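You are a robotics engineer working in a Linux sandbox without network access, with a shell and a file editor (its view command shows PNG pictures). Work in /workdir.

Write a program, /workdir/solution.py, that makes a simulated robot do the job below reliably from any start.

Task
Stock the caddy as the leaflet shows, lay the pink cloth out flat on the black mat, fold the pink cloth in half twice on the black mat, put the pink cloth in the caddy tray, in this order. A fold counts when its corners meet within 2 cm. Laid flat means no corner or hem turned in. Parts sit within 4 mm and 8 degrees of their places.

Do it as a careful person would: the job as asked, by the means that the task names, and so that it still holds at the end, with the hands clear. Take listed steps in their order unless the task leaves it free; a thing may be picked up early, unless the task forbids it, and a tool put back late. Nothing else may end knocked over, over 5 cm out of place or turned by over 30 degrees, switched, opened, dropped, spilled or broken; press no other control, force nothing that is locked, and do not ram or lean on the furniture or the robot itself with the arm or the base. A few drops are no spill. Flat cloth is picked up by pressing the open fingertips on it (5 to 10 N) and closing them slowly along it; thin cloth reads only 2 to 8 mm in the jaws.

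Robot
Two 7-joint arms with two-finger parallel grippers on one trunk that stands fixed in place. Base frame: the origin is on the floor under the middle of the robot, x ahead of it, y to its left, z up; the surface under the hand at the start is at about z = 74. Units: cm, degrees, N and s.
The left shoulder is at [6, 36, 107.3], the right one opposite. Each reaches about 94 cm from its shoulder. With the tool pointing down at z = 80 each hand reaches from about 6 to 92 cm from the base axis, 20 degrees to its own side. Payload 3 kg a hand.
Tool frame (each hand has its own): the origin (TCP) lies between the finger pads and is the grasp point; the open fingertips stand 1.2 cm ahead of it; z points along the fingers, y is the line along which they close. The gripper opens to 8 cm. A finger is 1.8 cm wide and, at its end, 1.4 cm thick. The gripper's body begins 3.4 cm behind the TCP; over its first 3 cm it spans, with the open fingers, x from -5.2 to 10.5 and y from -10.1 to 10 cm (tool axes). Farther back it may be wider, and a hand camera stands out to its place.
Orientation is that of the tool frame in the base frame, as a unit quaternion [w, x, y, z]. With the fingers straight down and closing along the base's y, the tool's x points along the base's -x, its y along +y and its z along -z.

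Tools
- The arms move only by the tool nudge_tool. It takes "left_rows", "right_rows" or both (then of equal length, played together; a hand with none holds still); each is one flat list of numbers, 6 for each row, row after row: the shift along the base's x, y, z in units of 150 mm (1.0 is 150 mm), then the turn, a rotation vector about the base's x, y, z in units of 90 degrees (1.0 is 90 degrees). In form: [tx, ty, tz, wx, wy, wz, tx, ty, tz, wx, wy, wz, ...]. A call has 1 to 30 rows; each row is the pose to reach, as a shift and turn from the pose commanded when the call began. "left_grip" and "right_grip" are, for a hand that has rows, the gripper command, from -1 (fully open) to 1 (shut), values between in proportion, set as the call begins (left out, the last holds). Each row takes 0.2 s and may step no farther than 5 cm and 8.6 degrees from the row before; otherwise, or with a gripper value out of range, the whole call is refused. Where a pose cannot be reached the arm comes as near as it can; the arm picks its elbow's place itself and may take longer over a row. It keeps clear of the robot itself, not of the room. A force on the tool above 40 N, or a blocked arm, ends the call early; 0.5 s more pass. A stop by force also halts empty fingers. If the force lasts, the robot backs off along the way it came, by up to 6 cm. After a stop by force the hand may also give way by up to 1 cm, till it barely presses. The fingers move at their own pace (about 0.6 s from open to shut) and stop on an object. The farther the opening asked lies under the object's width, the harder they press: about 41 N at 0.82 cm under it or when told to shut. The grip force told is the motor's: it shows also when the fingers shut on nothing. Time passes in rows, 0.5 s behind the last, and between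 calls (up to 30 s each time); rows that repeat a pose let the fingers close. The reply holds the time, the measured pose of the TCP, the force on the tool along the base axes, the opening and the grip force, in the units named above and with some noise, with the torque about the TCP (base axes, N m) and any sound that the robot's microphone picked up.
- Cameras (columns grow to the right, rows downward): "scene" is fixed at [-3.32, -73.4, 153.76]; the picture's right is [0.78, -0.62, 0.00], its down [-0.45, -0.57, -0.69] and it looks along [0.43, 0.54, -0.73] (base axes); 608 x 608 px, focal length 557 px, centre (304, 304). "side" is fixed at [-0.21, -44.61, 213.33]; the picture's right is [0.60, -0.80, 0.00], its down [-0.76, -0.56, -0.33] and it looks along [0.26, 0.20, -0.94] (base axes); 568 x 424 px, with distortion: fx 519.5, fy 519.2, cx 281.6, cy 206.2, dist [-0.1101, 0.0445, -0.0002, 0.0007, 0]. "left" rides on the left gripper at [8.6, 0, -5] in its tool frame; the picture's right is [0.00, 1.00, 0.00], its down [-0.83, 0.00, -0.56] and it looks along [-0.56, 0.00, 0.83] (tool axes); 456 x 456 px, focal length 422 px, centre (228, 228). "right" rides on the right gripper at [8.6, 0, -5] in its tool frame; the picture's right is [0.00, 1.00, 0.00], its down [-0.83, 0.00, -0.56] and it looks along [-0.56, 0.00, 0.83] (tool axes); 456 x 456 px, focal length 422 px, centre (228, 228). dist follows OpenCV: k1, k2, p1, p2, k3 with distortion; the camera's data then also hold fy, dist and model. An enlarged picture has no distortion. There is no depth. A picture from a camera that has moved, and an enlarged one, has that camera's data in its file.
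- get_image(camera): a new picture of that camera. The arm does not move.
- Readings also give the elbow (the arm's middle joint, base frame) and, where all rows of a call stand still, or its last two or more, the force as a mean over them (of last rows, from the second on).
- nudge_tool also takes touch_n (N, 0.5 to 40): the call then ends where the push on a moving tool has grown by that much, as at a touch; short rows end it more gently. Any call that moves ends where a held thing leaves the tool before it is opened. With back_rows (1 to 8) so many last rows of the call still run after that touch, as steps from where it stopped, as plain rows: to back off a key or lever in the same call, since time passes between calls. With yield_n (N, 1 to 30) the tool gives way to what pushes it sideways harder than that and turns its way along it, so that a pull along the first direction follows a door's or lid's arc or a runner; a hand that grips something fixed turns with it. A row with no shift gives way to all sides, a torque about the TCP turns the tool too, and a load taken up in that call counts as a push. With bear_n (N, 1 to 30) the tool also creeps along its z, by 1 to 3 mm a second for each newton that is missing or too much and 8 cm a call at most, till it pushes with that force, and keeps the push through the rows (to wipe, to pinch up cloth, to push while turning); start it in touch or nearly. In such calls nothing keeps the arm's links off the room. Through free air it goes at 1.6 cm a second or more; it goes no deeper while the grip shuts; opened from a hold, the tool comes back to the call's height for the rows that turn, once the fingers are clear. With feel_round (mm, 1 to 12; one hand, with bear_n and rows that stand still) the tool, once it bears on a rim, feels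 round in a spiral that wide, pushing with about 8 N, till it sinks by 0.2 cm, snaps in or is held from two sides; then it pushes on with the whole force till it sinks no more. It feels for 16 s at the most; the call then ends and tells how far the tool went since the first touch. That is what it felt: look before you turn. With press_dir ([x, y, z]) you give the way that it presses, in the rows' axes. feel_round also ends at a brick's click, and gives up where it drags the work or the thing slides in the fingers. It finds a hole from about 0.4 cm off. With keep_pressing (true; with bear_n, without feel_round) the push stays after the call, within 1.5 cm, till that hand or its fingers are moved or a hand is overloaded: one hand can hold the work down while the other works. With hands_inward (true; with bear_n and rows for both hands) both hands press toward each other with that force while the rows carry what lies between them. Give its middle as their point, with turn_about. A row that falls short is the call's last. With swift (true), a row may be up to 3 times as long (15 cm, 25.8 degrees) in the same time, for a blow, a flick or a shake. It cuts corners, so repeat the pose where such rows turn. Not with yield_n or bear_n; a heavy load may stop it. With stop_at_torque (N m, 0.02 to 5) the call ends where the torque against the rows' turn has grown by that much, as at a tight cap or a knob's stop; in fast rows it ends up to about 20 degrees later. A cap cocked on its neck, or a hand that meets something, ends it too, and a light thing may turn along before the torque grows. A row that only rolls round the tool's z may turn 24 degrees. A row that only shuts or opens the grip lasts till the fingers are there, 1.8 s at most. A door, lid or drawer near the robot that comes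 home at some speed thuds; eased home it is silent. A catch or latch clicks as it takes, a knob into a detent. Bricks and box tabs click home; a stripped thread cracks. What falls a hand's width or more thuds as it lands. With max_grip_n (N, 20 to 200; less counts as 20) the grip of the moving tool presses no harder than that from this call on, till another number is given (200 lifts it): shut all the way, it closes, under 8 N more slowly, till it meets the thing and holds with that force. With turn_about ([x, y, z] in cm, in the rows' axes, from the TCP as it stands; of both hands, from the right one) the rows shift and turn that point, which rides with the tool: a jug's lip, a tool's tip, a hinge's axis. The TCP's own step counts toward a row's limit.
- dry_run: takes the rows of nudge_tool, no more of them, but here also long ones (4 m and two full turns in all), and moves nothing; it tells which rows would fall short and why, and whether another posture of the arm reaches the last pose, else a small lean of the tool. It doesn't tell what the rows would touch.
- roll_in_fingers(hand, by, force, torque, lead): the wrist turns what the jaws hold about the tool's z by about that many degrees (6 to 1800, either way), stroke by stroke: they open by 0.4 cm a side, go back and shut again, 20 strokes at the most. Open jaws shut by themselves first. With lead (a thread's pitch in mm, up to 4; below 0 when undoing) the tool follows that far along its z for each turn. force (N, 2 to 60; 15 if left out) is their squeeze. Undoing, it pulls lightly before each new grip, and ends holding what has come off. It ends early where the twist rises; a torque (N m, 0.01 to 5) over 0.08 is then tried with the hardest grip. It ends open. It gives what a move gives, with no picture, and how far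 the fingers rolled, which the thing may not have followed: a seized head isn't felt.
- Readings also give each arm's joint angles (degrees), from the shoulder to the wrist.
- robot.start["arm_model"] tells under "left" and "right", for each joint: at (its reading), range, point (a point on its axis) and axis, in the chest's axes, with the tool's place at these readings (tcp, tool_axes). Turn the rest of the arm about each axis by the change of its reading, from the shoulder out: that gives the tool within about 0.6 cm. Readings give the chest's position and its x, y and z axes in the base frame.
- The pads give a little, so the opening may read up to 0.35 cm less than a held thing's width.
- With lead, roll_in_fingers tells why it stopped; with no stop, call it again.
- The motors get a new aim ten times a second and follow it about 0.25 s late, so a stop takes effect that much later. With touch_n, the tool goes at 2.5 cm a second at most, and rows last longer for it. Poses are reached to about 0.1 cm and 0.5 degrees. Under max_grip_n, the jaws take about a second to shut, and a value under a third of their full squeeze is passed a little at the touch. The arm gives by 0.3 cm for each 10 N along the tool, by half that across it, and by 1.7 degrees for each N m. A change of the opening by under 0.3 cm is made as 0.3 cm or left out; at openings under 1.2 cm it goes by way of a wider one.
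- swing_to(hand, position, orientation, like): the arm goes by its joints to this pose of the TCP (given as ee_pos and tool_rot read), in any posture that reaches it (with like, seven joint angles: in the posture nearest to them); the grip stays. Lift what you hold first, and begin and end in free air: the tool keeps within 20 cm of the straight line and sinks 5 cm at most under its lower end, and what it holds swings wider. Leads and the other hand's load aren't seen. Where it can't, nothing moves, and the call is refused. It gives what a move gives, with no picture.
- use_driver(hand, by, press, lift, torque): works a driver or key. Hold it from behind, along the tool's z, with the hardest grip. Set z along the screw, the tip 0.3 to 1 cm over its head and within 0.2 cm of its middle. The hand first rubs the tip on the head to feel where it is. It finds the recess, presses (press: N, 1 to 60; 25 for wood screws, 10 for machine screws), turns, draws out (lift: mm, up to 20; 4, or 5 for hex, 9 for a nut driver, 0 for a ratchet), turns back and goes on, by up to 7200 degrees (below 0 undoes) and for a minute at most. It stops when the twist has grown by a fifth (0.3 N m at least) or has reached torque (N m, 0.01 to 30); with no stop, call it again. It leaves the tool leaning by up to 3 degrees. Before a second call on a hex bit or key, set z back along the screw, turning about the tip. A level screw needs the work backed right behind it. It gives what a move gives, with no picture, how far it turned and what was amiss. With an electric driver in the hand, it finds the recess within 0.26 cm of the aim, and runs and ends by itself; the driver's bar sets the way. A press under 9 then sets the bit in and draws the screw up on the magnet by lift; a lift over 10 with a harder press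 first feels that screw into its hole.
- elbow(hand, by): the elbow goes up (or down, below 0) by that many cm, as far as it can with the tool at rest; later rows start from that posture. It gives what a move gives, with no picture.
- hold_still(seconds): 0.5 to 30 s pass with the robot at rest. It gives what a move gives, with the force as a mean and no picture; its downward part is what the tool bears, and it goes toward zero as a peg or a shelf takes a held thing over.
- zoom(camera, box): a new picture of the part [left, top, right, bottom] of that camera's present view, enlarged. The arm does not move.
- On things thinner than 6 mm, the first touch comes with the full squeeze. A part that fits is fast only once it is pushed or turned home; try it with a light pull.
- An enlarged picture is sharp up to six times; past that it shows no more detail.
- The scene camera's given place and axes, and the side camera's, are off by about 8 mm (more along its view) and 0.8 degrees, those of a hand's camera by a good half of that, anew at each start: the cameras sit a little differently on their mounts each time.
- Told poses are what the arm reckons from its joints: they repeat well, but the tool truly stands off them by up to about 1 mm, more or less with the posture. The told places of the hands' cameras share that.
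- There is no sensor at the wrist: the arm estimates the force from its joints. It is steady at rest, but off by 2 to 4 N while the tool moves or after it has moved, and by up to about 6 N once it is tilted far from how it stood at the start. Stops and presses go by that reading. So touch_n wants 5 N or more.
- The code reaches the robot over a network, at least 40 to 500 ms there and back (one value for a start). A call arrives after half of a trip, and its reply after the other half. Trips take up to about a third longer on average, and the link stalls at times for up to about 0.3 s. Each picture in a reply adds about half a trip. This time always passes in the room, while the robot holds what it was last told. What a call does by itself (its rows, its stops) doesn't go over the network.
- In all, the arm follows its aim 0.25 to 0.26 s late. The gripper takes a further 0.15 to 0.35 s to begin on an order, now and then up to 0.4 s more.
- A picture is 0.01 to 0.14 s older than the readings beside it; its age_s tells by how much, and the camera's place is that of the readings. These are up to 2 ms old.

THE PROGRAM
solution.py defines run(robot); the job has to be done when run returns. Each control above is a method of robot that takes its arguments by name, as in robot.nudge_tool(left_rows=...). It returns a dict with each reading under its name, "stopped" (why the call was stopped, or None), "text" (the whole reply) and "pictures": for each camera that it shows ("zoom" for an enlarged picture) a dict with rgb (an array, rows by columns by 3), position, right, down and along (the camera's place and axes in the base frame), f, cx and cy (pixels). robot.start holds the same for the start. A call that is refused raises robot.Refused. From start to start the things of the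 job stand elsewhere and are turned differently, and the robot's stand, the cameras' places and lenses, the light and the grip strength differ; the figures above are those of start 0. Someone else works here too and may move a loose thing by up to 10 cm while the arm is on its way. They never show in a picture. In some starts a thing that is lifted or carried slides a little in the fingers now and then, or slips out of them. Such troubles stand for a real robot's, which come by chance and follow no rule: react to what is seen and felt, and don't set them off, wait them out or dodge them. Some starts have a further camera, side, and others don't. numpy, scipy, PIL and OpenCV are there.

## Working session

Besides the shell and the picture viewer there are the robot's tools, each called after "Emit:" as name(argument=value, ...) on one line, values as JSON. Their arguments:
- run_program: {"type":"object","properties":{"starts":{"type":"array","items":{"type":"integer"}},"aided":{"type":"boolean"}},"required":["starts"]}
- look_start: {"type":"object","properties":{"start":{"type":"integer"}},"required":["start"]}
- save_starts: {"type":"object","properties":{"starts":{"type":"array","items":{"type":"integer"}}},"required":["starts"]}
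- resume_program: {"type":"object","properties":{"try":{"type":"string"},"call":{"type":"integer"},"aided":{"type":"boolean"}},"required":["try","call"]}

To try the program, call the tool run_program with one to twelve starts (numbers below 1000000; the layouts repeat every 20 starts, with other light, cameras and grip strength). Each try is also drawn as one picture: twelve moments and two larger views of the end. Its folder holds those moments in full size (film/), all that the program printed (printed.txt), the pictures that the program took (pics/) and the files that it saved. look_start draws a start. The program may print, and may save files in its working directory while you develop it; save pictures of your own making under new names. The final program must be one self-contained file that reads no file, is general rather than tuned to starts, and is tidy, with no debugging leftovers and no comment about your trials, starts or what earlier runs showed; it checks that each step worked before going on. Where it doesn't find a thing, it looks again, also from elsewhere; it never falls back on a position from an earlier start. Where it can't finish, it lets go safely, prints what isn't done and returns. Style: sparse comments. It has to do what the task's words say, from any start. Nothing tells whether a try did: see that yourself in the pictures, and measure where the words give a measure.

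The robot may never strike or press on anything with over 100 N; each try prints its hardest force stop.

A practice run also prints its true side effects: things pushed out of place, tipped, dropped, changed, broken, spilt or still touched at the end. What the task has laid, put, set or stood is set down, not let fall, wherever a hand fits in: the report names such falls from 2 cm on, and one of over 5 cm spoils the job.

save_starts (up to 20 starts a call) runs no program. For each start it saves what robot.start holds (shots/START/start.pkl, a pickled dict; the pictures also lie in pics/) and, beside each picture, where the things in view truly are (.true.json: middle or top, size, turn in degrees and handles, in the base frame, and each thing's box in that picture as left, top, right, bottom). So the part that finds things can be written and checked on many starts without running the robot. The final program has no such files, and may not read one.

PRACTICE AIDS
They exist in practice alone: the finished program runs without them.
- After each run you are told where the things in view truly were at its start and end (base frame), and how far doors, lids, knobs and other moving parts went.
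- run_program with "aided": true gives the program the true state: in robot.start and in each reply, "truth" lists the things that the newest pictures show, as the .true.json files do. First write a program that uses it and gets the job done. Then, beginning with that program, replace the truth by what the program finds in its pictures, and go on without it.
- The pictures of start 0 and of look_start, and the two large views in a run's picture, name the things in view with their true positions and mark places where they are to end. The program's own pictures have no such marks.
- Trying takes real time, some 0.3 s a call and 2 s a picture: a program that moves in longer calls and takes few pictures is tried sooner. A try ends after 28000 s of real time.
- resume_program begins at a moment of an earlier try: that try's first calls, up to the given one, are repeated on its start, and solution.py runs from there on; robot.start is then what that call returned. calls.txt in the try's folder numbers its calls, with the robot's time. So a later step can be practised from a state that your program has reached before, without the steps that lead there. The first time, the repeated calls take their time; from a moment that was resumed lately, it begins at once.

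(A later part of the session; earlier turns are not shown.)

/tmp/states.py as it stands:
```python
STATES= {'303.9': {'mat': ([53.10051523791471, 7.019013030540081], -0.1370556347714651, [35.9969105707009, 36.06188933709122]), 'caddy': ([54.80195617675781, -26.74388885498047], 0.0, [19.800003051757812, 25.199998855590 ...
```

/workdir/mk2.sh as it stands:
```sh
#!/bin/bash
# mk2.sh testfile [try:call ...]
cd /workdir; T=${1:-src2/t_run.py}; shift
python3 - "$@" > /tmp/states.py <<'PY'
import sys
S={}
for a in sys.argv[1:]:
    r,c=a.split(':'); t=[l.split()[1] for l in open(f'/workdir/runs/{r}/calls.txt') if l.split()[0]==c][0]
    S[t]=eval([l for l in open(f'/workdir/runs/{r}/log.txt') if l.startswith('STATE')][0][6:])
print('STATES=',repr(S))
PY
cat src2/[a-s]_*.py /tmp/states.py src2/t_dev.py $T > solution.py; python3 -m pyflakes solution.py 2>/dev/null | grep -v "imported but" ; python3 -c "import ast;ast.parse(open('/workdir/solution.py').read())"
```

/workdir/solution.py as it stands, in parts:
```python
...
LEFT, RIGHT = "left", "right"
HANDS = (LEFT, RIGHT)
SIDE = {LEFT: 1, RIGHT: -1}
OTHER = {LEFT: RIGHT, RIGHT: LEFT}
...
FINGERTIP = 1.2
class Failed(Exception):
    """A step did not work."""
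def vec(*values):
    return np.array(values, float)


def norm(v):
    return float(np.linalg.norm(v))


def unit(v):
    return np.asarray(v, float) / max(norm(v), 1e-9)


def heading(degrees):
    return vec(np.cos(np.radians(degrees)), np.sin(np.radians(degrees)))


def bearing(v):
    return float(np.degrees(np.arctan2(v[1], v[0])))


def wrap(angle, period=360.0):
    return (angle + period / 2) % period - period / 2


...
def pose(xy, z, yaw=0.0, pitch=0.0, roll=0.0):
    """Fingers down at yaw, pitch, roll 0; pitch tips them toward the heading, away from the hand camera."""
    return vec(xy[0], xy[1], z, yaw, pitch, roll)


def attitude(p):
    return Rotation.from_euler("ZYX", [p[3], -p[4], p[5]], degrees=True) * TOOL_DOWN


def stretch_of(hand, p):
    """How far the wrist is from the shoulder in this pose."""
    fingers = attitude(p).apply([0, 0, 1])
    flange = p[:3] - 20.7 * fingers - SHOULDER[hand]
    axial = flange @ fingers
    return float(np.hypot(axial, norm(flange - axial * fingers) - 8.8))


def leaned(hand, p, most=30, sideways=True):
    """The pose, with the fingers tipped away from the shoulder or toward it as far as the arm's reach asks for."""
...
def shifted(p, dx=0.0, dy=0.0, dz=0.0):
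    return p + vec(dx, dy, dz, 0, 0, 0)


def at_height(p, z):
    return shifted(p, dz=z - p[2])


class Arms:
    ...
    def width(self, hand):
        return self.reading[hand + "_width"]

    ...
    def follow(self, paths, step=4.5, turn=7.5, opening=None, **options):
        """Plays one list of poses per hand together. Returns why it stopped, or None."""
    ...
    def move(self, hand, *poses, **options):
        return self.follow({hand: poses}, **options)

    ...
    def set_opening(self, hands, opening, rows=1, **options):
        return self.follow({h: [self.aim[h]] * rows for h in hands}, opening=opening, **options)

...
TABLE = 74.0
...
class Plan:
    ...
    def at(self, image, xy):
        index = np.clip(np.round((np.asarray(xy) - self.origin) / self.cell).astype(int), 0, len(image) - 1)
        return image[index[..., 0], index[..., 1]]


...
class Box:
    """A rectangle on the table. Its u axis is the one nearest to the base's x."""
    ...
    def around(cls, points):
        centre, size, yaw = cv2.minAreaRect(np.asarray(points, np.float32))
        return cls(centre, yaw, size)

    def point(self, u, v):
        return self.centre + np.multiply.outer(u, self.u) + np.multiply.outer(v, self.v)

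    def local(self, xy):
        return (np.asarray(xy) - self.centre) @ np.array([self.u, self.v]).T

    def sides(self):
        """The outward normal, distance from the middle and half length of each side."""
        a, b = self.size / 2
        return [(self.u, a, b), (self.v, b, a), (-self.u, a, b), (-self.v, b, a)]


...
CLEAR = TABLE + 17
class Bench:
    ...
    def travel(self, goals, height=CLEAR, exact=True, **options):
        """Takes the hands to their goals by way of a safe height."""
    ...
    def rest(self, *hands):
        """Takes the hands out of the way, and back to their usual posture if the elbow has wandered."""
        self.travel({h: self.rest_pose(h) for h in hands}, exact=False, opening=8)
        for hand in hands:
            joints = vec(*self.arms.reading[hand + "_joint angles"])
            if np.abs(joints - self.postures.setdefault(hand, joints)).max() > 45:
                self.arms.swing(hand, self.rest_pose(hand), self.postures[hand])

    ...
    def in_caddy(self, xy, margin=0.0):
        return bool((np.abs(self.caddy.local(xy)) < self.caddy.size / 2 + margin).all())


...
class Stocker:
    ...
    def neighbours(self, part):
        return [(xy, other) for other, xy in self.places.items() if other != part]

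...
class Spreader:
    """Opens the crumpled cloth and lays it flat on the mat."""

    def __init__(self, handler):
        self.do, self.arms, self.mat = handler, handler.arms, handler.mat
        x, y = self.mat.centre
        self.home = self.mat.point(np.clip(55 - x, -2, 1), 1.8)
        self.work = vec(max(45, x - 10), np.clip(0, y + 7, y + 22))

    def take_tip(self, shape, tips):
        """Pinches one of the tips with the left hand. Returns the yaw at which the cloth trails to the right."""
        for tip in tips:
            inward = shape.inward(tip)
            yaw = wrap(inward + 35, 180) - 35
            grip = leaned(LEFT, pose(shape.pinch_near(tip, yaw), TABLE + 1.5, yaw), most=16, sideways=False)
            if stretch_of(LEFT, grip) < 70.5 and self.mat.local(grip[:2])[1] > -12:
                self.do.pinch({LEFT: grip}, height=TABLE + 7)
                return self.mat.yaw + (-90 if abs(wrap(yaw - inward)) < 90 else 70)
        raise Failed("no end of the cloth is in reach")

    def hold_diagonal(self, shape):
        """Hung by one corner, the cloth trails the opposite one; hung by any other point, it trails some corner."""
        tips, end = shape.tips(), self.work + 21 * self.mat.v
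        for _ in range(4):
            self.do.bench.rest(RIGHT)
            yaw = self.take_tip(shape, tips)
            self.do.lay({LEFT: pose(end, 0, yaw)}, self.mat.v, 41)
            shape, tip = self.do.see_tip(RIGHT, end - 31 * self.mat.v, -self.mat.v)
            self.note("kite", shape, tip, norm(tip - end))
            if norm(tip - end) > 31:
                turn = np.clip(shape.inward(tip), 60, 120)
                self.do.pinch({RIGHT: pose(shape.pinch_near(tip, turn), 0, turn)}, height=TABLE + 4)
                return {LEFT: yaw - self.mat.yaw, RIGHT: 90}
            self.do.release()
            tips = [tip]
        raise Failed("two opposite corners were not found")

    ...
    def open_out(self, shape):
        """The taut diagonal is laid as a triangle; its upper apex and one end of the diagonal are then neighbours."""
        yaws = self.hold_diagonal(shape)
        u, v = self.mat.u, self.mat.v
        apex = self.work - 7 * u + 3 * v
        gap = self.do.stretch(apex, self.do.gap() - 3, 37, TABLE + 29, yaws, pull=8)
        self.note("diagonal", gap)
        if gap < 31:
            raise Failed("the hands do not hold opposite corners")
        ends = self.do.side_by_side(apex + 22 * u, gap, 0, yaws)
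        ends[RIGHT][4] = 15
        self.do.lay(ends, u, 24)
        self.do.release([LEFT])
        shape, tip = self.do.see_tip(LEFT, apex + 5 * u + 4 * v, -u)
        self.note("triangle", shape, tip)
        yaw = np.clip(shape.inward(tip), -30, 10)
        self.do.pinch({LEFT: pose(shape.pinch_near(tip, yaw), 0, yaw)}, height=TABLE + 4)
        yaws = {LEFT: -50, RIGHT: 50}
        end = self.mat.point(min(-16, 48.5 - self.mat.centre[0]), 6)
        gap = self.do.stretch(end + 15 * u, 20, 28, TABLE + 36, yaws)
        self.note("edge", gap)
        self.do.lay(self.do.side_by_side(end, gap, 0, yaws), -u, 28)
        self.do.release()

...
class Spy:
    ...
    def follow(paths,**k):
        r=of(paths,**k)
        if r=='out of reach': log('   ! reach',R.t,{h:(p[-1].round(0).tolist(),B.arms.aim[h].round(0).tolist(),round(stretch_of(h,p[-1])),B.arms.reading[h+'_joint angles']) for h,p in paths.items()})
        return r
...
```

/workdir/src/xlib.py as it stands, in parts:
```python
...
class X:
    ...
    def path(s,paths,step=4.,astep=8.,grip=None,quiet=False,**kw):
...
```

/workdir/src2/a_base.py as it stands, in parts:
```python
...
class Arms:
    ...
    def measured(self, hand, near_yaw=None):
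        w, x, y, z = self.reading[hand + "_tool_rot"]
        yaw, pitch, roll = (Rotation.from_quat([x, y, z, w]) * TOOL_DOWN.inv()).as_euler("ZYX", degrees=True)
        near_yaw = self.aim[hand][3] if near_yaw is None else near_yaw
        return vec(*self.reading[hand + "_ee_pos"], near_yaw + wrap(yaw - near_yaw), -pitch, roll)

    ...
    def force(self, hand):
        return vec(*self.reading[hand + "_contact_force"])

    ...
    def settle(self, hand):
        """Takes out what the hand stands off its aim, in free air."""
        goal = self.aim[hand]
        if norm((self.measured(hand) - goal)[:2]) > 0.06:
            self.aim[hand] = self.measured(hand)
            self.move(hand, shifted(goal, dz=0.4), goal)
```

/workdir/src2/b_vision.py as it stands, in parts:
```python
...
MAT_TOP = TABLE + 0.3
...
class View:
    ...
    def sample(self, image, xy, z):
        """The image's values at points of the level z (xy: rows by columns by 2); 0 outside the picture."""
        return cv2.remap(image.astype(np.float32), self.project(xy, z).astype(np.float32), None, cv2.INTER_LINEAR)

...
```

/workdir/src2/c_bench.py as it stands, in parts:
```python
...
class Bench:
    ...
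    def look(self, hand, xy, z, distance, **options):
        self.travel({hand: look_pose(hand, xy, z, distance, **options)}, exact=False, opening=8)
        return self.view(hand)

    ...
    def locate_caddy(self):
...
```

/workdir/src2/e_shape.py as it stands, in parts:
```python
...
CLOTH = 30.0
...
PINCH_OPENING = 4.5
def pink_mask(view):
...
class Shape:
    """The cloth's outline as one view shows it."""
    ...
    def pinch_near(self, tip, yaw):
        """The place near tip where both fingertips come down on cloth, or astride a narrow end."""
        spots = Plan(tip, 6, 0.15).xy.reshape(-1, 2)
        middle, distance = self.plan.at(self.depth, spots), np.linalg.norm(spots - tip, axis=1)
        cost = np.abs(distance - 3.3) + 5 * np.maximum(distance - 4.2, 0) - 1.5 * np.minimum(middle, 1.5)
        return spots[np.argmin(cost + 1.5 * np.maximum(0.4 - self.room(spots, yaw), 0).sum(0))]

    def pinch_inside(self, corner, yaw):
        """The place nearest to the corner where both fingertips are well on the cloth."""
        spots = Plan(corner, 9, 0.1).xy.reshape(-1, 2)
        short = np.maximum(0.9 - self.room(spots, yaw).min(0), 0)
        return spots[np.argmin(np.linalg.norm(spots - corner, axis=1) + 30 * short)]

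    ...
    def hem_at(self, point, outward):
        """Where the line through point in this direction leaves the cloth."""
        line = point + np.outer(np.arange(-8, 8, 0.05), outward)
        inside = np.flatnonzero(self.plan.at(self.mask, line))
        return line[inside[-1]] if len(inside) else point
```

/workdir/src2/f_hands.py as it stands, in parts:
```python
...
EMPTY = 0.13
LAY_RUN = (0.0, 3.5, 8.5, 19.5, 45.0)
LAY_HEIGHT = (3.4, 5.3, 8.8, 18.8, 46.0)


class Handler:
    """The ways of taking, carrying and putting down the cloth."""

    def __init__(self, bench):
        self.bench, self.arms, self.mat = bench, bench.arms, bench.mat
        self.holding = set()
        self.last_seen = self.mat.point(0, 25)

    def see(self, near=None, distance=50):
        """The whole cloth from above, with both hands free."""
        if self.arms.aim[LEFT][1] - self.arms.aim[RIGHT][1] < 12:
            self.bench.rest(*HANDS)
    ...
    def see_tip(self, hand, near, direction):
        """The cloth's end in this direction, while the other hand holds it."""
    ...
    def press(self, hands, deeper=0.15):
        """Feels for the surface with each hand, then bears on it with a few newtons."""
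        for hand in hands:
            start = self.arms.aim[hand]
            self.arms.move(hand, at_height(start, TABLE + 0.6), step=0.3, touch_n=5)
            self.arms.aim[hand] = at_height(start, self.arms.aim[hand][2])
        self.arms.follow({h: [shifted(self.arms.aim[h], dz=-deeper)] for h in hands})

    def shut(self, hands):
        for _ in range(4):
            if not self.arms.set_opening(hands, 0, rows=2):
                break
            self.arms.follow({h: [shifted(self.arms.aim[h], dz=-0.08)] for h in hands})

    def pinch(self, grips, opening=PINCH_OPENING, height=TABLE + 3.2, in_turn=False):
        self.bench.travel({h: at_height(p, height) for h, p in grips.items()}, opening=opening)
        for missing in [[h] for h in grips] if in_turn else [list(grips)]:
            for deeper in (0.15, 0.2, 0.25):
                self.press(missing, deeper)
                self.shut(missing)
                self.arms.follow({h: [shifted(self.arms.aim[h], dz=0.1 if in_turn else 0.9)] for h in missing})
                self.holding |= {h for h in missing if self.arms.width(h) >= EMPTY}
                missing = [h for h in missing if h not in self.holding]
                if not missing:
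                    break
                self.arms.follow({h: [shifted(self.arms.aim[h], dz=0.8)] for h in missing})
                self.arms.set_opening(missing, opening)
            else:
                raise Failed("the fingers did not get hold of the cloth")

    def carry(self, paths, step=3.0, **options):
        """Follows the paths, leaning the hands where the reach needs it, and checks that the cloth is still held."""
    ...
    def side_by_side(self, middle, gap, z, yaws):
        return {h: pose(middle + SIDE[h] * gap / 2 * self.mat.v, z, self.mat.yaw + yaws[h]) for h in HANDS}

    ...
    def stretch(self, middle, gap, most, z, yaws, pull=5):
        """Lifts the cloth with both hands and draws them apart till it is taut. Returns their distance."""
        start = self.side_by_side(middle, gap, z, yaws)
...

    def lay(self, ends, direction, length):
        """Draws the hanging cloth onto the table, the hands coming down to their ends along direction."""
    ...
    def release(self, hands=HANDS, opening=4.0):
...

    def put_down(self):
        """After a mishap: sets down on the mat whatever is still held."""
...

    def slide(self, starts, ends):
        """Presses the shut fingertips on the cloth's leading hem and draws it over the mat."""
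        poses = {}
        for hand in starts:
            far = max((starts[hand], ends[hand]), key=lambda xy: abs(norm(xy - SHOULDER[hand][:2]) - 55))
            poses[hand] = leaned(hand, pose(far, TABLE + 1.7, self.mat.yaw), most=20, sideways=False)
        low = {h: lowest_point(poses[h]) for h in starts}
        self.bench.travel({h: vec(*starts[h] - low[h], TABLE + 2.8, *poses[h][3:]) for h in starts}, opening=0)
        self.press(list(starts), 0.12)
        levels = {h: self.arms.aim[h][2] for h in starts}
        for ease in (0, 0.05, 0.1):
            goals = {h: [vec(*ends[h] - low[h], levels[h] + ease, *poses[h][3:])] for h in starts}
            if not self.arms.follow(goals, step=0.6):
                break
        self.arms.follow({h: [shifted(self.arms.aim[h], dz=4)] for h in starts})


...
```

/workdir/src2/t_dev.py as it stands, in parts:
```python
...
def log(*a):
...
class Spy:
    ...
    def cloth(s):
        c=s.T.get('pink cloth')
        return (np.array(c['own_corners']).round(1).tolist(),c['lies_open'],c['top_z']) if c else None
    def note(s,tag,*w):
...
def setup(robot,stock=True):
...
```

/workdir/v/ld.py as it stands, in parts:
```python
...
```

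```bash
cd /workdir && grep -n "def drag" -A22 runs/053_start0/solution.py; ls -d runs/050*; cat v/notes.py v/rect.py; rm -f v/m.png; python3 v/notes.py 050 'kite|triangle|laid1|laid2' 8 240
```

```text
1152:def drag(R,B,H,sh,d,target,mode,step,inside):
1153-    A=B.arms; mat=B.mat
1154-    c=sh.corners(mat); right,left=c[[1,2] if d@mat.u>0 else [0,3]]
1155-    along=unit(left-right); out=vec(along[1],-along[0])*np.sign(d@mat.u)
1156-    starts={h:sh.hem_at((left+right)/2+SIDE[h]*11.5*along,out)-inside*out for h in HANDS}
1157-    ends={h:target+(15-inside)*d+SIDE[h]*11.5*mat.v for h in HANDS}
1158-    B.travel({h:pose(starts[h],TABLE+2.8,mat.yaw) for h in HANDS},opening=0)
1159-    H.press(HANDS,mode if mode<1 else 0.1)
1160-    lv={h:A.aim[h][2] for h in HANDS}; f0=[A.force(h)[2] for h in HANDS]; n=0
1161-    for k in range(8):
1162-        if mode<1: st=A.follow({h:[pose(ends[h],lv[h]+0.02*k,mat.yaw)] for h in HANDS},step=step)
1163-        else: st=A.follow({h:[pose(ends[h],A.aim[h][2],mat.yaw)] for h in HANDS},step=step,bear_n=mode)
1164-        if not st: break
1165-        n+=1
1166-    f1=[A.force(h)[2] for h in HANDS]
1167-    A.follow({h:[shifted(A.aim[h],dz=4)] for h in HANDS})
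1168-    sh2=H.see(target,44); c2=sh2.corners(mat)[[2,1] if d@mat.u>0 else [3,0]]
1169-    R.note(f'm{mode}s{step}i{inside}',sh2,'stops',n,'F',np.array(f0),np.array(f1),'asked',np.array([(ends[h]-starts[h])@d for h in HANDS]),'got',(c2-[left,right])@d)
1170-    return sh2
1171-def run(robot):
1172-    try:
1173-        R,B,H=setup(robot,False)
1174-        u,v=B.mat.u,B.mat.v; A=B.arms
runs/050_start0
runs/050_start1
runs/050_start12
runs/050_start13
runs/050_start14
runs/050_start3
runs/050_start6
runs/050_start9
import sys,glob,cv2,re,os
sys.path.insert(0,'/workdir/v'); from pk import mont
# notes.py RUNS(comma) regex cols size
ims=[];lab=[]
for r in sys.argv[1].split(','):
  for d in sorted(glob.glob(f'/workdir/runs/{r}*'),key=lambda d:int(d.split('start')[-1])):
    for f in sorted(glob.glob(d+'/n*.png')):
        if re.search(sys.argv[2],os.path.basename(f)): ims.append(cv2.imread(f)[...,::-1]); lab.append(d.split('start')[-1]+' '+os.path.basename(f)[1:-4])
mont(ims,int(sys.argv[3]),int(sys.argv[4]),labels=lab)
import sys,re; sys.path.insert(0,'/workdir/v')
from ld import *
# rect.py RUNS regex cols size [half]
half=float(sys.argv[5]) if len(sys.argv)>5 else 19
ims=[];L=[]
for r in sys.argv[1].split(','):
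  for f in files(f'{r}*/n*.pkl' if '_' not in r else f'{r}/n*.pkl'):
    if not re.search(sys.argv[2],f.split('/')[-1]): continue
    v,c=load(f); sh=Shape(v); size=int(sys.argv[4])
    P=Plan(sh.centre if sh.area>=15 else v.ground(v.centre,74.4),half,2*half/size)
    im=np.dstack([v.sample(v.rgb[...,k],P.xy,74.4) for k in range(3)])[::-1,::-1]
    im=np.ascontiguousarray(im.clip(0,255).astype(np.uint8))
    for q in (c['own_corners'] if c else []):
        i=(len(im)-1-(np.array(q[:2])-P.origin)/P.cell); cv2.circle(im,(int(i[1]),int(i[0])),2,(0,255,255),-1)
    ims.append(im); L.append(lab(f)[4:])
mont(ims,int(sys.argv[3]),int(sys.argv[4]),labels=L)
```

View /workdir/v/m.png

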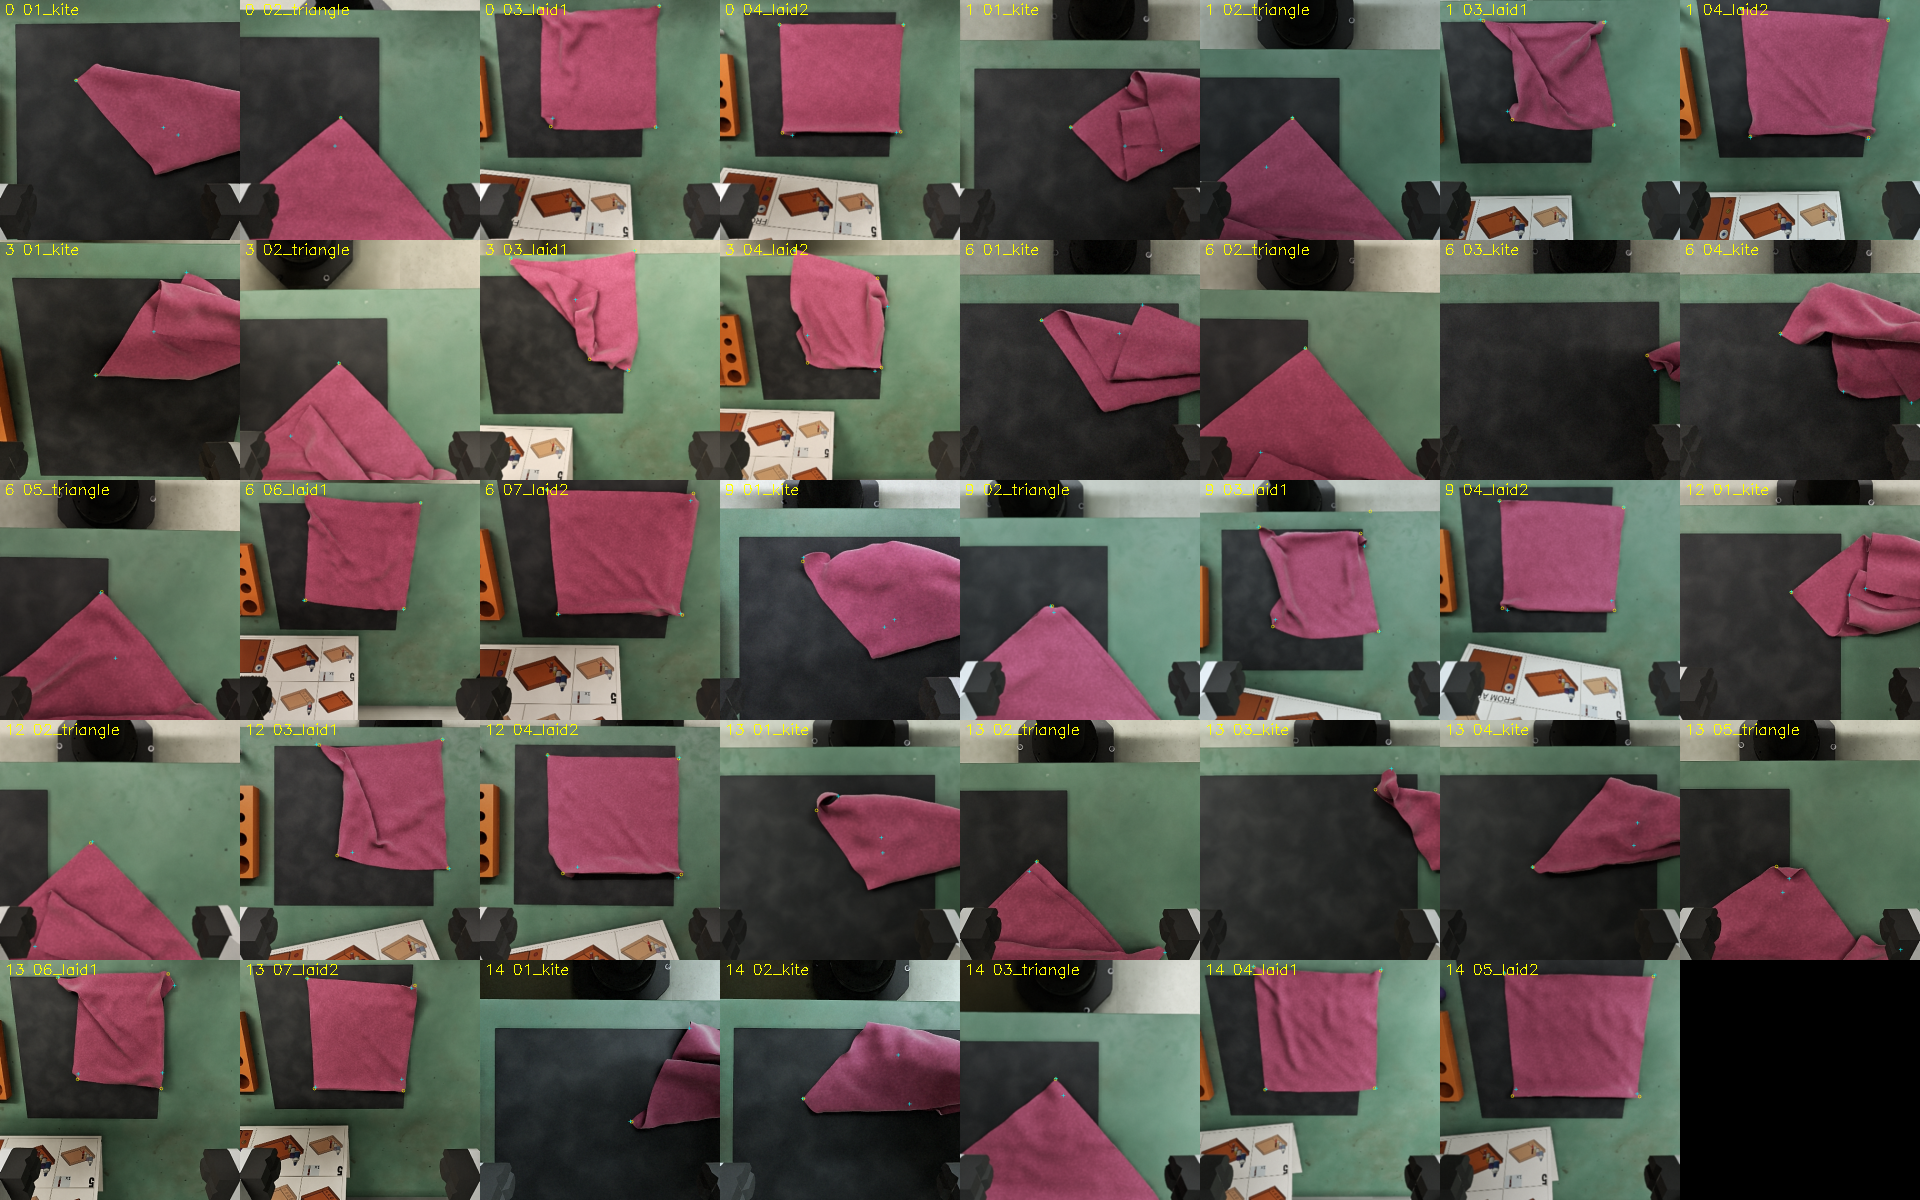

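```bash
cd /workdir && python3 - <<'E'
import re
p='src2/e_shape.py'; s=open(p).read()
s+='''
    def frame(self):
        """Where straight lines through the four hems meet, in the order of corners()."""
        box = Box.around(self.outline)
        points, normals, levels = self.outline - box.centre, [], []
        for normal, _, half in box.sides():
            tangent = vec(-normal[1], normal[0])
            hem = points[(np.abs(points @ tangent) < 0.7 * half) & (points @ normal > 0)]
            slope, level = np.polyfit(hem @ tangent, hem @ normal, 1) if len(hem) > 9 else (0, 0)
            normals.append(normal - slope * tangent)
            levels.append(level)
        return np.array([box.centre + np.linalg.lstsq([normals[k], normals[k + 1]], [levels[k], levels[k + 1]], rcond=None)[0]
                         for k in (-2, -1, 0, 1)])

    def hem_lengths(self):
        """Of the right, far, left and near hem."""
        frame = self.frame()
        return np.linalg.norm(np.roll(frame, -1, 0) - frame, axis=1)

    def shortfalls(self):
        """How far the cloth stays short of each corner of its frame."""
        return np.array([0.0 if self.plan.at(self.mask, c) else np.linalg.norm(self.outline - c, axis=1).min()
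                         for c in self.frame()])
'''
open(p,'w').write(s)

p='src2/f_hands.py'; s=open(p).read()
s=s.replace('''LAY_HEIGHT = (3.4, 5.3, 8.8, 18.8, 46.0)
''','''LAY_HEIGHT = (3.4, 5.3, 8.8, 18.8, 46.0)
HAND_BODY = np.array([(x, y, -3.4) for x, half in ((-5.2, 10), (0, 10), (5.2, 10), (8, 4), (11, 3))
                      for y in np.linspace(-half, half, 7)])


def lowest_point(p):
    """Where the shut fingertips touch down, from the TCP."""
    return attitude(p).apply([0.9 * np.clip(p[4] / 4, -1, 1), 1.4 * np.clip(p[5] / 4, -1, 1) * -1, FINGERTIP])[:2]


def touching(p):
    """The pose, moved so that the fingertips come down where its TCP was."""
    return shifted(p, *-lowest_point(p))
''')
s=s[:s.index('    def slide(')]+'''    def beside_caddy(self, p):
        """The pose, leaned away from the parts in the caddy as far as the hand's body needs."""
        for lean in range(0, 23, 2):
            tipped = p + vec(0, 0, 0, 0, *heading(bearing(-self.mat.v) - p[3]) * lean)
            if not any(self.bench.in_caddy(xy, -0.3) for xy in (p[:3] + attitude(tipped).apply(HAND_BODY))[:, :2]):
                return tipped
        raise Failed("the caddy is in the way")

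    def fingertips_at(self, hand, xy):
        return touching(self.beside_caddy(leaned(hand, pose(xy, TABLE + 1.7, self.mat.yaw), most=20, sideways=False)))

    def slide(self, starts, ends):
        """Presses the shut fingertips on the cloth's leading hem and draws it over the mat."""
        goals = {h: self.fingertips_at(h, ends[h]) for h in HANDS}
        self.bench.travel({h: shifted(goals[h], *starts[h] - ends[h], 1.2) for h in HANDS}, opening=0)
        self.press(HANDS, 0.1)
        for _ in range(3):
            if not self.arms.follow({h: [at_height(goals[h], self.arms.aim[h][2])] for h in HANDS}, step=0.45, bear_n=6):
                break
        self.arms.follow({h: [shifted(self.arms.aim[h], dz=4)] for h in HANDS})

    def brush(self, hand, corner, outward):
        """Skims over the cloth toward a corner that has curled up."""
        end = self.fingertips_at(hand, corner + outward)
        start = shifted(end, *-9 * outward)
        self.bench.rest(OTHER[hand])
        self.bench.travel({hand: shifted(start, dz=1.8)}, opening=0)
        self.press([hand], -0.5)
        z = self.arms.aim[hand][2] - 0.42
        self.arms.move(hand, at_height(start, z), at_height(end, z), step=0.6)
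        self.arms.move(hand, shifted(self.arms.aim[hand], dz=4))
'''
s=s.replace('''    def pinch(self, grips, opening=PINCH_OPENING, height=TABLE + 3.2, in_turn=False):
        self.bench.travel({h: at_height(p, height) for h, p in grips.items()}, opening=opening)
        for missing in [[h] for h in grips] if in_turn else [list(grips)]:
            for deeper in (0.15, 0.2, 0.25):
                self.press(missing, deeper)
                self.shut(missing)
                self.arms.follow({h: [shifted(self.arms.aim[h], dz=0.1 if in_turn else 0.9)] for h in missing})
                self.holding |= {h for h in missing if self.arms.width(h) >= EMPTY}
                missing = [h for h in missing if h not in self.holding]
                if not missing:
                    break
                self.arms.follow({h: [shifted(self.arms.aim[h], dz=0.8)] for h in missing})
                self.arms.set_opening(missing, opening)
            else:
                raise Failed("the fingers did not get hold of the cloth")
''','''    def pinch(self, grips, opening=PINCH_OPENING, height=TABLE + 3.2, over=CLEAR, lift=0.9):
        self.bench.travel({h: at_height(p, height) for h, p in grips.items()}, height=over, opening=opening)
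        missing = list(grips)
        for deeper in (0.15, 0.2, 0.25):
            self.press(missing, deeper)
            self.shut(missing)
            self.arms.follow({h: [shifted(self.arms.aim[h], dz=lift)] for h in missing})
            self.holding |= {h for h in missing if self.arms.width(h) >= EMPTY}
            missing = [h for h in missing if h not in self.holding]
            if not missing:
                return
            self.arms.follow({h: [shifted(self.arms.aim[h], dz=0.8)] for h in missing})
            self.arms.set_opening(missing, opening)
        raise Failed("the fingers did not get hold of the cloth")
''')
open(p,'w').write(s)
E
cat > src2/g_spread.py <<'E'


# ---------------------------------------------------------------- laying the cloth flat

class Spreader:
    """Opens the crumpled cloth and lays it flat on the mat."""

    def __init__(self, handler):
        self.do, self.arms, self.mat = handler, handler.arms, handler.mat
        x, y = self.mat.centre
        self.home = self.mat.point(-1.8, 1.8)
        self.work = vec(max(45, x - 10), np.clip(0, y + 7, y + 22))
        self.near_end = self.mat.point(min(max(-16, 35 - x), 48.5 - x), 6)
        self.far_end = self.mat.point(14.5, 4.2)

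    def note(self, *what):
        pass

    def run(self):
        """Returns the cloth's outline once it lies flat."""
        shape, rounds = self.do.see(), 0
        self.note("pile", shape)
        for _ in range(9):
            try:
                if rounds >= 3 or not self.can_take(shape, -1):
                    rounds = 0
                    self.open_out(shape)
                else:
                    self.lay_again(shape, -1)
                rounds += 1
                shape = self.do.see(self.near_end + 12 * self.mat.u)
                self.note("toward", shape, shape.corners(self.mat))
                if self.can_take(shape, 1):
                    self.lay_again(shape, 1)
                    shape = self.smooth(self.do.see(self.home + 4 * self.mat.u, 44))
                    if self.is_flat(shape):
                        return shape
            except Failed as trouble:
                print(f"cloth: {trouble}; trying again")
                self.note("FAILED", trouble)
                self.do.put_down()
                shape = self.do.see()
                self.note("after", shape)
        raise Failed("the cloth does not lie flat")

    def is_flat(self, shape):
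        on_mat = (np.abs(self.mat.local(shape.outline)) < self.mat.size / 2 + 0.2).all()
        return (on_mat and shape.area > 0.97 * CLOTH ** 2 and shape.hem_lengths().min() > CLOTH - 0.7
                and shape.shortfalls().max() < 1.4)

    def take_tip(self, shape, tips):
        """Pinches one of the tips with the left hand. Returns the yaw at which the cloth trails to the right."""
        for tip in tips:
            inward = shape.inward(tip)
            yaw = wrap(inward + 35, 180) - 35
            yaw -= 180 * (yaw > 55)
            grip = leaned(LEFT, pose(shape.pinch_near(tip, yaw), TABLE + 1.5, yaw), most=16, sideways=False)
            if stretch_of(LEFT, grip) < 70.5 and self.mat.local(grip[:2])[1] > -10:
                self.do.pinch({LEFT: grip}, height=TABLE + 7)
                return self.mat.yaw + (-90 if abs(wrap(yaw - inward)) < 90 else 70)
        raise Failed("no end of the cloth is in reach")

    def hold_diagonal(self, shape):
        """Hung by one corner, the cloth trails the opposite one; hung by any other point, it trails some corner."""
        tips, end = shape.tips(), self.work + 21 * self.mat.v
        for _ in range(4):
            self.do.bench.rest(RIGHT)
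            yaw = self.take_tip(shape, tips)
            self.do.lay({LEFT: pose(end, 0, yaw)}, self.mat.v, 41)
            shape, tip = self.do.see_tip(RIGHT, end - 31 * self.mat.v, -self.mat.v)
            self.note("kite", shape, tip, norm(tip - end))
            if norm(tip - end) > 31:
                turn = np.clip(shape.inward(tip), 60, 120)
                grip = self.do.beside_caddy(pose(shape.pinch_near(tip, turn), 0, turn))
                self.do.pinch({RIGHT: grip}, height=TABLE + 4)
                return {LEFT: yaw - self.mat.yaw, RIGHT: 90}
            self.do.release()
            tips = [tip] + shape.tips()
        raise Failed("two opposite corners were not found")

    def open_out(self, shape):
        """The taut diagonal is laid as a triangle; its upper apex and one end of the diagonal are then neighbours."""
        yaws = self.hold_diagonal(shape)
        u, v = self.mat.u, self.mat.v
        apex = self.work - 7 * u + 3 * v
        gap = self.do.stretch(apex, self.do.gap() - 3, 37, TABLE + 29, yaws, pull=8)
        self.note("diagonal", gap)
        if gap < 31:
            raise Failed("the hands do not hold opposite corners")
        ends = self.do.side_by_side(apex + 22 * u, gap, 0, yaws)
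        ends[RIGHT][4] = 15
        self.do.lay(ends, u, 24)
        self.do.release([LEFT])
        shape, tip = self.do.see_tip(LEFT, apex + 5 * u + 4 * v, -u)
        self.note("triangle", shape, tip)
        yaw = np.clip(shape.inward(tip), -30, 10)
        grip = pose(shape.pinch_near(tip, yaw), TABLE + 9, yaw)
        self.do.bench.travel({LEFT: shifted(grip, *12 * v)})
        self.do.pinch({LEFT: grip}, height=TABLE + 4, over=TABLE + 7)
        yaws = {LEFT: -50, RIGHT: 50}
        gap = self.do.stretch(self.near_end + 15 * u, 20, 28, TABLE + 36, yaws)
        self.note("edge", gap)
        self.do.lay(self.do.side_by_side(self.near_end, gap, 0, yaws), -u, 28)
        self.do.release()

    def corner_grips(self, shape, way):
        """Pinches at the two far corners (way 1) or the two near ones (way -1)."""
        corners = dict(zip((RIGHT, LEFT), shape.corners(self.mat)[[1, 2] if way > 0 else [0, 3]]))
        turn = np.clip(wrap(bearing(corners[LEFT] - corners[RIGHT]) - 90), -25, 25)
        yaws = {h: turn - 90 * SIDE[h] for h in HANDS}
        return {h: pose(shape.pinch_inside(corners[h], yaws[h]), TABLE + 1.5, yaws[h]) for h in HANDS}

    def can_take(self, shape, way):
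        grips = self.corner_grips(shape, way)
        return (shape.area > 0.6 * CLOTH ** 2 and grips[LEFT][1] - grips[RIGHT][1] > 18
                and all(22 < stretch_of(h, p) < 71 and self.mat.local(p[:2])[0] < 12.5 for h, p in grips.items()))

    def lay_again(self, shape, way):
        """Takes two corners and draws the cloth out behind them, away from the robot or toward it."""
        self.do.pinch({h: self.do.beside_caddy(p) for h, p in self.corner_grips(shape, way).items()})
        yaws, end, direction = {LEFT: -90, RIGHT: 90}, self.far_end if way > 0 else self.near_end, way * self.mat.u
        gap = self.do.stretch(end - 16 * direction, min(self.do.gap(), 26) - 1, 28, TABLE + 33, yaws)
        self.note("edge", gap)
        ends = self.do.side_by_side(end, gap, 0, yaws)
        for hand in HANDS:
            ends[hand][5] = 18 * SIDE[hand] * (way > 0)
        self.do.lay(ends, direction, 28)
        self.do.release()

    def draw_home(self, shape):
        """Draws the cloth to its place by the near hem, which unrolls what is tucked under the far one."""
        right, _, _, left = shape.frame()
        along = unit(left - right)
        outward = vec(-along[1], along[0])
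        starts = {h: shape.hem_at((left + right) / 2 + SIDE[h] * 11.5 * along, outward) - 2.2 * outward for h in HANDS}
        self.do.slide(starts, {h: self.home - (CLOTH / 2 - 1.8) * self.mat.u + SIDE[h] * 11.5 * self.mat.v for h in HANDS})

    def smooth(self, shape):
        self.note("away", shape, shape.frame(), shape.hem_lengths(), shape.shortfalls())
        for _ in range(2):
            lengths, near_hem = shape.hem_lengths(), self.mat.local(shape.frame()[[0, 3]])[:, 0].mean()
            if self.is_flat(shape) or shape.area < 0.8 * CLOTH ** 2 or lengths[3] < CLOTH - 2 or near_hem < -15.8:
                break
            self.draw_home(shape)
            shape = self.do.see(self.home, 44)
            self.note("drawn", shape, self.mat.local(shape.frame()), shape.hem_lengths(), shape.shortfalls())
        curled = shape.frame()[shape.shortfalls() > 0.9]
        if len(curled) and shape.hem_lengths().min() > CLOTH - 1:
            for corner in curled:
                self.do.brush(LEFT if corner[1] > shape.centre[1] else RIGHT, corner, unit(corner - shape.centre))
            shape = self.do.see(self.home, 44)
            self.note("brushed", shape, self.mat.local(shape.frame()), shape.hem_lengths(), shape.shortfalls())
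        return shape
E
python3 - <<'E'
import numpy as np
from scipy.spatial.transform import Rotation
TD=Rotation.from_quat([0,1,0,0])
for yaw,pitch,roll in ((0,20,0),(0,0,20),(-90,0,18)):
    R=Rotation.from_euler("ZYX",[yaw,-pitch,roll],degrees=True)*TD
    print(yaw,pitch,roll,'fingers',R.apply([0,0,1]).round(2),'x',R.apply([1,0,0]).round(2),'y',R.apply([0,1,0]).round(2))
E
grep -n "yaw = wrap(inward" -B3 -A6 runs/050_start0/solution.py
```

```text
0 20 0 fingers [ 0.34  0.   -0.94] x [-0.94  0.   -0.34] y [0. 1. 0.]
0 0 20 fingers [ 0.    0.34 -0.94] x [-1.  0.  0.] y [0.   0.94 0.34]
-90 0 18 fingers [ 0.31  0.   -0.95] x [-0.  1.  0.] y [0.95 0.   0.31]
916-        """Pinches one of the tips with the left hand. Returns the yaw at which the cloth trails to the right."""
917-        for tip in tips:
918-            inward = shape.inward(tip)
919:            yaw = wrap(inward + 35, 180) - 35
920-            grip = leaned(LEFT, pose(shape.pinch_near(tip, yaw), TABLE + 1.5, yaw), most=16, sideways=False)
921-            if stretch_of(LEFT, grip) < 70.5 and self.mat.local(grip[:2])[1] > -12:
922-                self.do.pinch({LEFT: grip}, height=TABLE + 7)
923-                return self.mat.yaw + (-90 if abs(wrap(yaw - inward)) < 90 else 70)
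924-        raise Failed("no end of the cloth is in reach")
925-
```

```bash
cd /workdir && python3 - <<'E'
p='src2/f_hands.py'; s=open(p).read()
a=s.index('def lowest_point'); b=s.index('class Handler')
s=s[:a]+'''def touching(xy, z, yaw, pitch):
    """The leaning pose whose fingertips come down with their lower edge at xy."""
    p = pose(xy, z, yaw, pitch)
    return shifted(p, *-attitude(p).apply([0.9 * np.clip(pitch / 4, -1, 1), 0, FINGERTIP])[:2])


'''+s[b:]
s=s.replace("return touching(self.beside_caddy(leaned(hand, pose(xy, TABLE + 1.7, self.mat.yaw), most=20, sideways=False)))","return self.beside_caddy(leaned(hand, pose(xy, TABLE + 1.7, self.mat.yaw), most=20, sideways=False))")
open(p,'w').write(s)
p='src2/g_spread.py'; s=open(p).read()
s=s.replace("            yaw -= 180 * (yaw > 55)\n","")
open(p,'w').write(s)
E
cat > src2/h_fold.py <<'E'


# ---------------------------------------------------------------- folding and stowing

# The hands' way while the hanging fold is drawn out: distance past the middle of where it comes to lie, and height.
FOLD_WAY = ((-15.0, 20.0), (-15.0, 16.8), (-10.0, 15.0), (-5.0, 11.0), (1.0, 5.5), (5.0, 3.5), (6.5, 2.7))
STOW_WAY = ((-8.5, 17.0), (-7.0, 14.0), (-2.5, 9.0), (1.5, 5.5), (4.5, 4.0), (5.5, 3.3))


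class Folder:
    """Folds by pinching both ends of the fold line, lifting till the halves hang together, and drawing them out."""

    def __init__(self, handler, home):
        self.do, self.arms, self.mat, self.home = handler, handler.arms, handler.mat, home
        self.bench = handler.bench
        self.pull, self.back = 2.0, 2.0

    def note(self, *what):
        pass

    def draw_out(self, middle, direction, thickness=0.0):
        """Lays what hangs between the hands with its middle here and the fold toward direction."""
        held = {h: self.arms.aim[h] for h in HANDS}
        across = vec(-direction[1], direction[0])
        span = held[LEFT][:2] - held[RIGHT][:2]
        across *= np.sign(across @ span)
        turn = wrap(bearing(across) - bearing(span))
        paths = {h: [shifted(p, dz=9)] for h, p in held.items()}
        for hand, p in held.items():
            line = middle + SIDE[hand] * across * norm(span) / 2
            paths[hand] += [pose(line + s * direction, TABLE + z + thickness, p[3] + turn, p[4]) for s, z in FOLD_WAY]
        self.do.carry({h: path[:2] for h, path in paths.items()}, step=2.0)
        self.do.carry({h: path[2:] for h, path in paths.items()}, step=1.5)
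        self.do.release()

    def fold_first(self, shape):
        near_right, far_right, far_left, near_left = shape.frame()
        ends = {-1: (near_left + near_right) / 2, 1: (far_left + far_right) / 2}
        line = unit(ends[1] - ends[-1])
        far = LEFT if shape.centre[1] > 0 else RIGHT
        grips = {}
        for hand, side in ((OTHER[far], -1), (far, 1)):
            spot = ends[side] - side * 1.3 * line
            worst = pose(spot - SIDE[hand] * 8 * self.mat.v, TABLE + 2, bearing(line))
            grips[hand] = touching(spot, 0, bearing(line), 15 if side < 0 else leaned(hand, worst, 16, False)[4])
        self.bench.rest(*HANDS)
        self.do.pinch(grips)
        self.draw_out(self.home, -self.mat.v)
        shape = self.do.see(self.home, 36)
        self.note("fold1", shape, shape.frame(), shape.hem_lengths(), shape.shortfalls())
        return shape

    def close_hem(self, hem, outward):
        """Where the hem lies, as the left hand's camera shows it from just above."""
        view, steps = self.bench.view(LEFT), np.arange(-2, 2, 0.02)
        xy = hem + np.outer(np.arange(-2.5, 2.6, 0.5), (-outward[1], outward[0]))[:, None] + np.outer(steps, outward)
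        cloth = view.sample(pink_mask(view), xy, MAT_TOP + 0.05) > 0.5
        self.note("before", view, hem)
        if not cloth[:, 0].all() or cloth[:, -1].any():
            raise Failed("the folded cloth is not where it was")
        return hem + np.median([steps[np.flatnonzero(line)[-1]] for line in cloth]) * outward

    def fold_second(self, shape):
        """A pinch takes only the layer that it bears on, so the upper one is drawn back a little from the open side."""
        near_right, far_right, far_left, near_left = shape.frame()
        out = heading(bearing(far_right - near_right + far_left - near_left) + 90)
        middle = shape.frame().mean(0)
        hem = shape.hem_at(middle + 7.5 * out, out) - 0.5 * out
        fold = shape.hem_at(middle - 7.5 * out, -out) + 0.3 * out
        self.bench.rest(*HANDS)
        self.bench.travel({RIGHT: touching(fold + 5 * out, TABLE + 3, bearing(out), 14),
                           LEFT: touching(hem, TABLE + 3.5, bearing(-out), 20)}, opening=5)
        hem = self.close_hem(hem, out)
        self.do.press([RIGHT], 0.17)
        self.arms.move(RIGHT, shifted(self.arms.aim[RIGHT], *-self.pull * out), step=0.4)
        self.arms.move(LEFT, touching(hem - 0.4 * out, TABLE + 3, bearing(-out), 20))
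        self.arms.settle(LEFT)
        self.note("held", self.bench.view(LEFT), hem, self.pull, self.back)
        self.do.press([LEFT])
        self.note("z", self.arms.measured(LEFT)[2], self.arms.force(LEFT))
        self.arms.move(RIGHT, shifted(self.arms.aim[RIGHT], *self.back * out), step=0.4)
        self.arms.move(RIGHT, shifted(self.arms.aim[RIGHT], dz=2.5))
        self.note("landed", self.bench.view(LEFT), hem)
        self.do.shut([LEFT])
        self.do.holding.add(LEFT)
        self.arms.move(LEFT, shifted(self.arms.aim[LEFT], dz=0.12))
        self.note("pinched", self.bench.view(LEFT), self.arms.width(LEFT))
        self.do.pinch({RIGHT: touching(fold, 0, bearing(out), 8)}, opening=5, over=TABLE + 3.2, lift=0.1)
        self.draw_out(self.mat.point(-5.3 - np.clip(self.mat.centre[0] - 62, 0, 3), 1.8), -self.mat.u, 0.2)
        shape = self.do.see(self.home - 3 * self.mat.u, 30)
        self.note("fold2", shape, shape.frame(), shape.hem_lengths(), shape.shortfalls())
        return shape

    def stow(self, shape):
        """Scoops up the last fold, one finger on the mat and one on the cloth, and draws it out in the tray."""
        self.bench.locate_caddy()
        tray = Box(self.bench.caddy.point(0, -2.7), self.bench.caddy.yaw, (18.6, 18.6))
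        box = Box.around(shape.outline)
        edge = shape.hem_at(box.point(-box.size[0] / 2, 0), -box.u)
        self.bench.travel({RIGHT: pose(edge + 2.0 * box.u, TABLE + 4, box.yaw + 90, 0, 2)}, opening=5)
        self.do.press([RIGHT], 0.12)
        for opening in np.arange(4.3, 0.7, -0.7):
            self.arms.move(RIGHT, shifted(self.arms.aim[RIGHT], *0.35 * box.u), opening=opening)
        self.do.shut([RIGHT])
        self.do.holding.add(RIGHT)
        self.note("scooped", self.arms.width(RIGHT))
        held = self.arms.aim[RIGHT]
        way = [pose(tray.centre - s * tray.u, TABLE + z, tray.yaw + 90) for s, z in STOW_WAY]
        self.do.carry({RIGHT: [shifted(held, *6 * box.u, 10), at_height(shifted(held, *10 * box.u), TABLE + 30),
                               at_height(way[0], TABLE + 30), shifted(way[0], dz=4)]}, step=2.0)
        self.do.carry({RIGHT: way}, step=1.5)
        self.do.release(opening=3)
        shape = Shape(self.bench.look(RIGHT, tray.centre, TABLE, 32), TABLE + 1)
        self.note("tray", shape)
E
cat > src2/t_run.py <<'E'
def run(robot):
    try:
        R,B,H=setup(robot,True)
        S=Spreader(H); S.note=R.note; F=Folder(H,S.home); F.note=R.note
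        F.pull,F.back=((2.4,2.4),(1.8,1.8),(2.0,2.6))[int(B.mounts[LEFT][3]*1000)%3]
        sh=S.run()
        sh=F.fold_first(sh)
        sh=F.fold_second(sh)
        F.stow(sh)
        B.rest(*HANDS)
    except Failed as e: print('FAILED',e); log('FAILED',e)
E
python3 - <<'E'
p='/workdir/src2/t_dev.py'; s=open(p).read()
s=s.replace("        return (np.array(c['own_corners']).round(1).tolist(),c['lies_open'],c['top_z']) if c else None",
"""        if not c: return None
        q=np.array(c['own_corners']); d=np.linalg.norm(q[:,None]-q,axis=2)
        return (q.round(1).tolist(),c['lies_open'],c['top_z'],np.sort(d[np.triu_indices(4,1)])[[1,5]].round(1).tolist())""")
open(p,'w').write(s)
E
./mk2.sh src2/t_run.py
```

```text
(no output)
```

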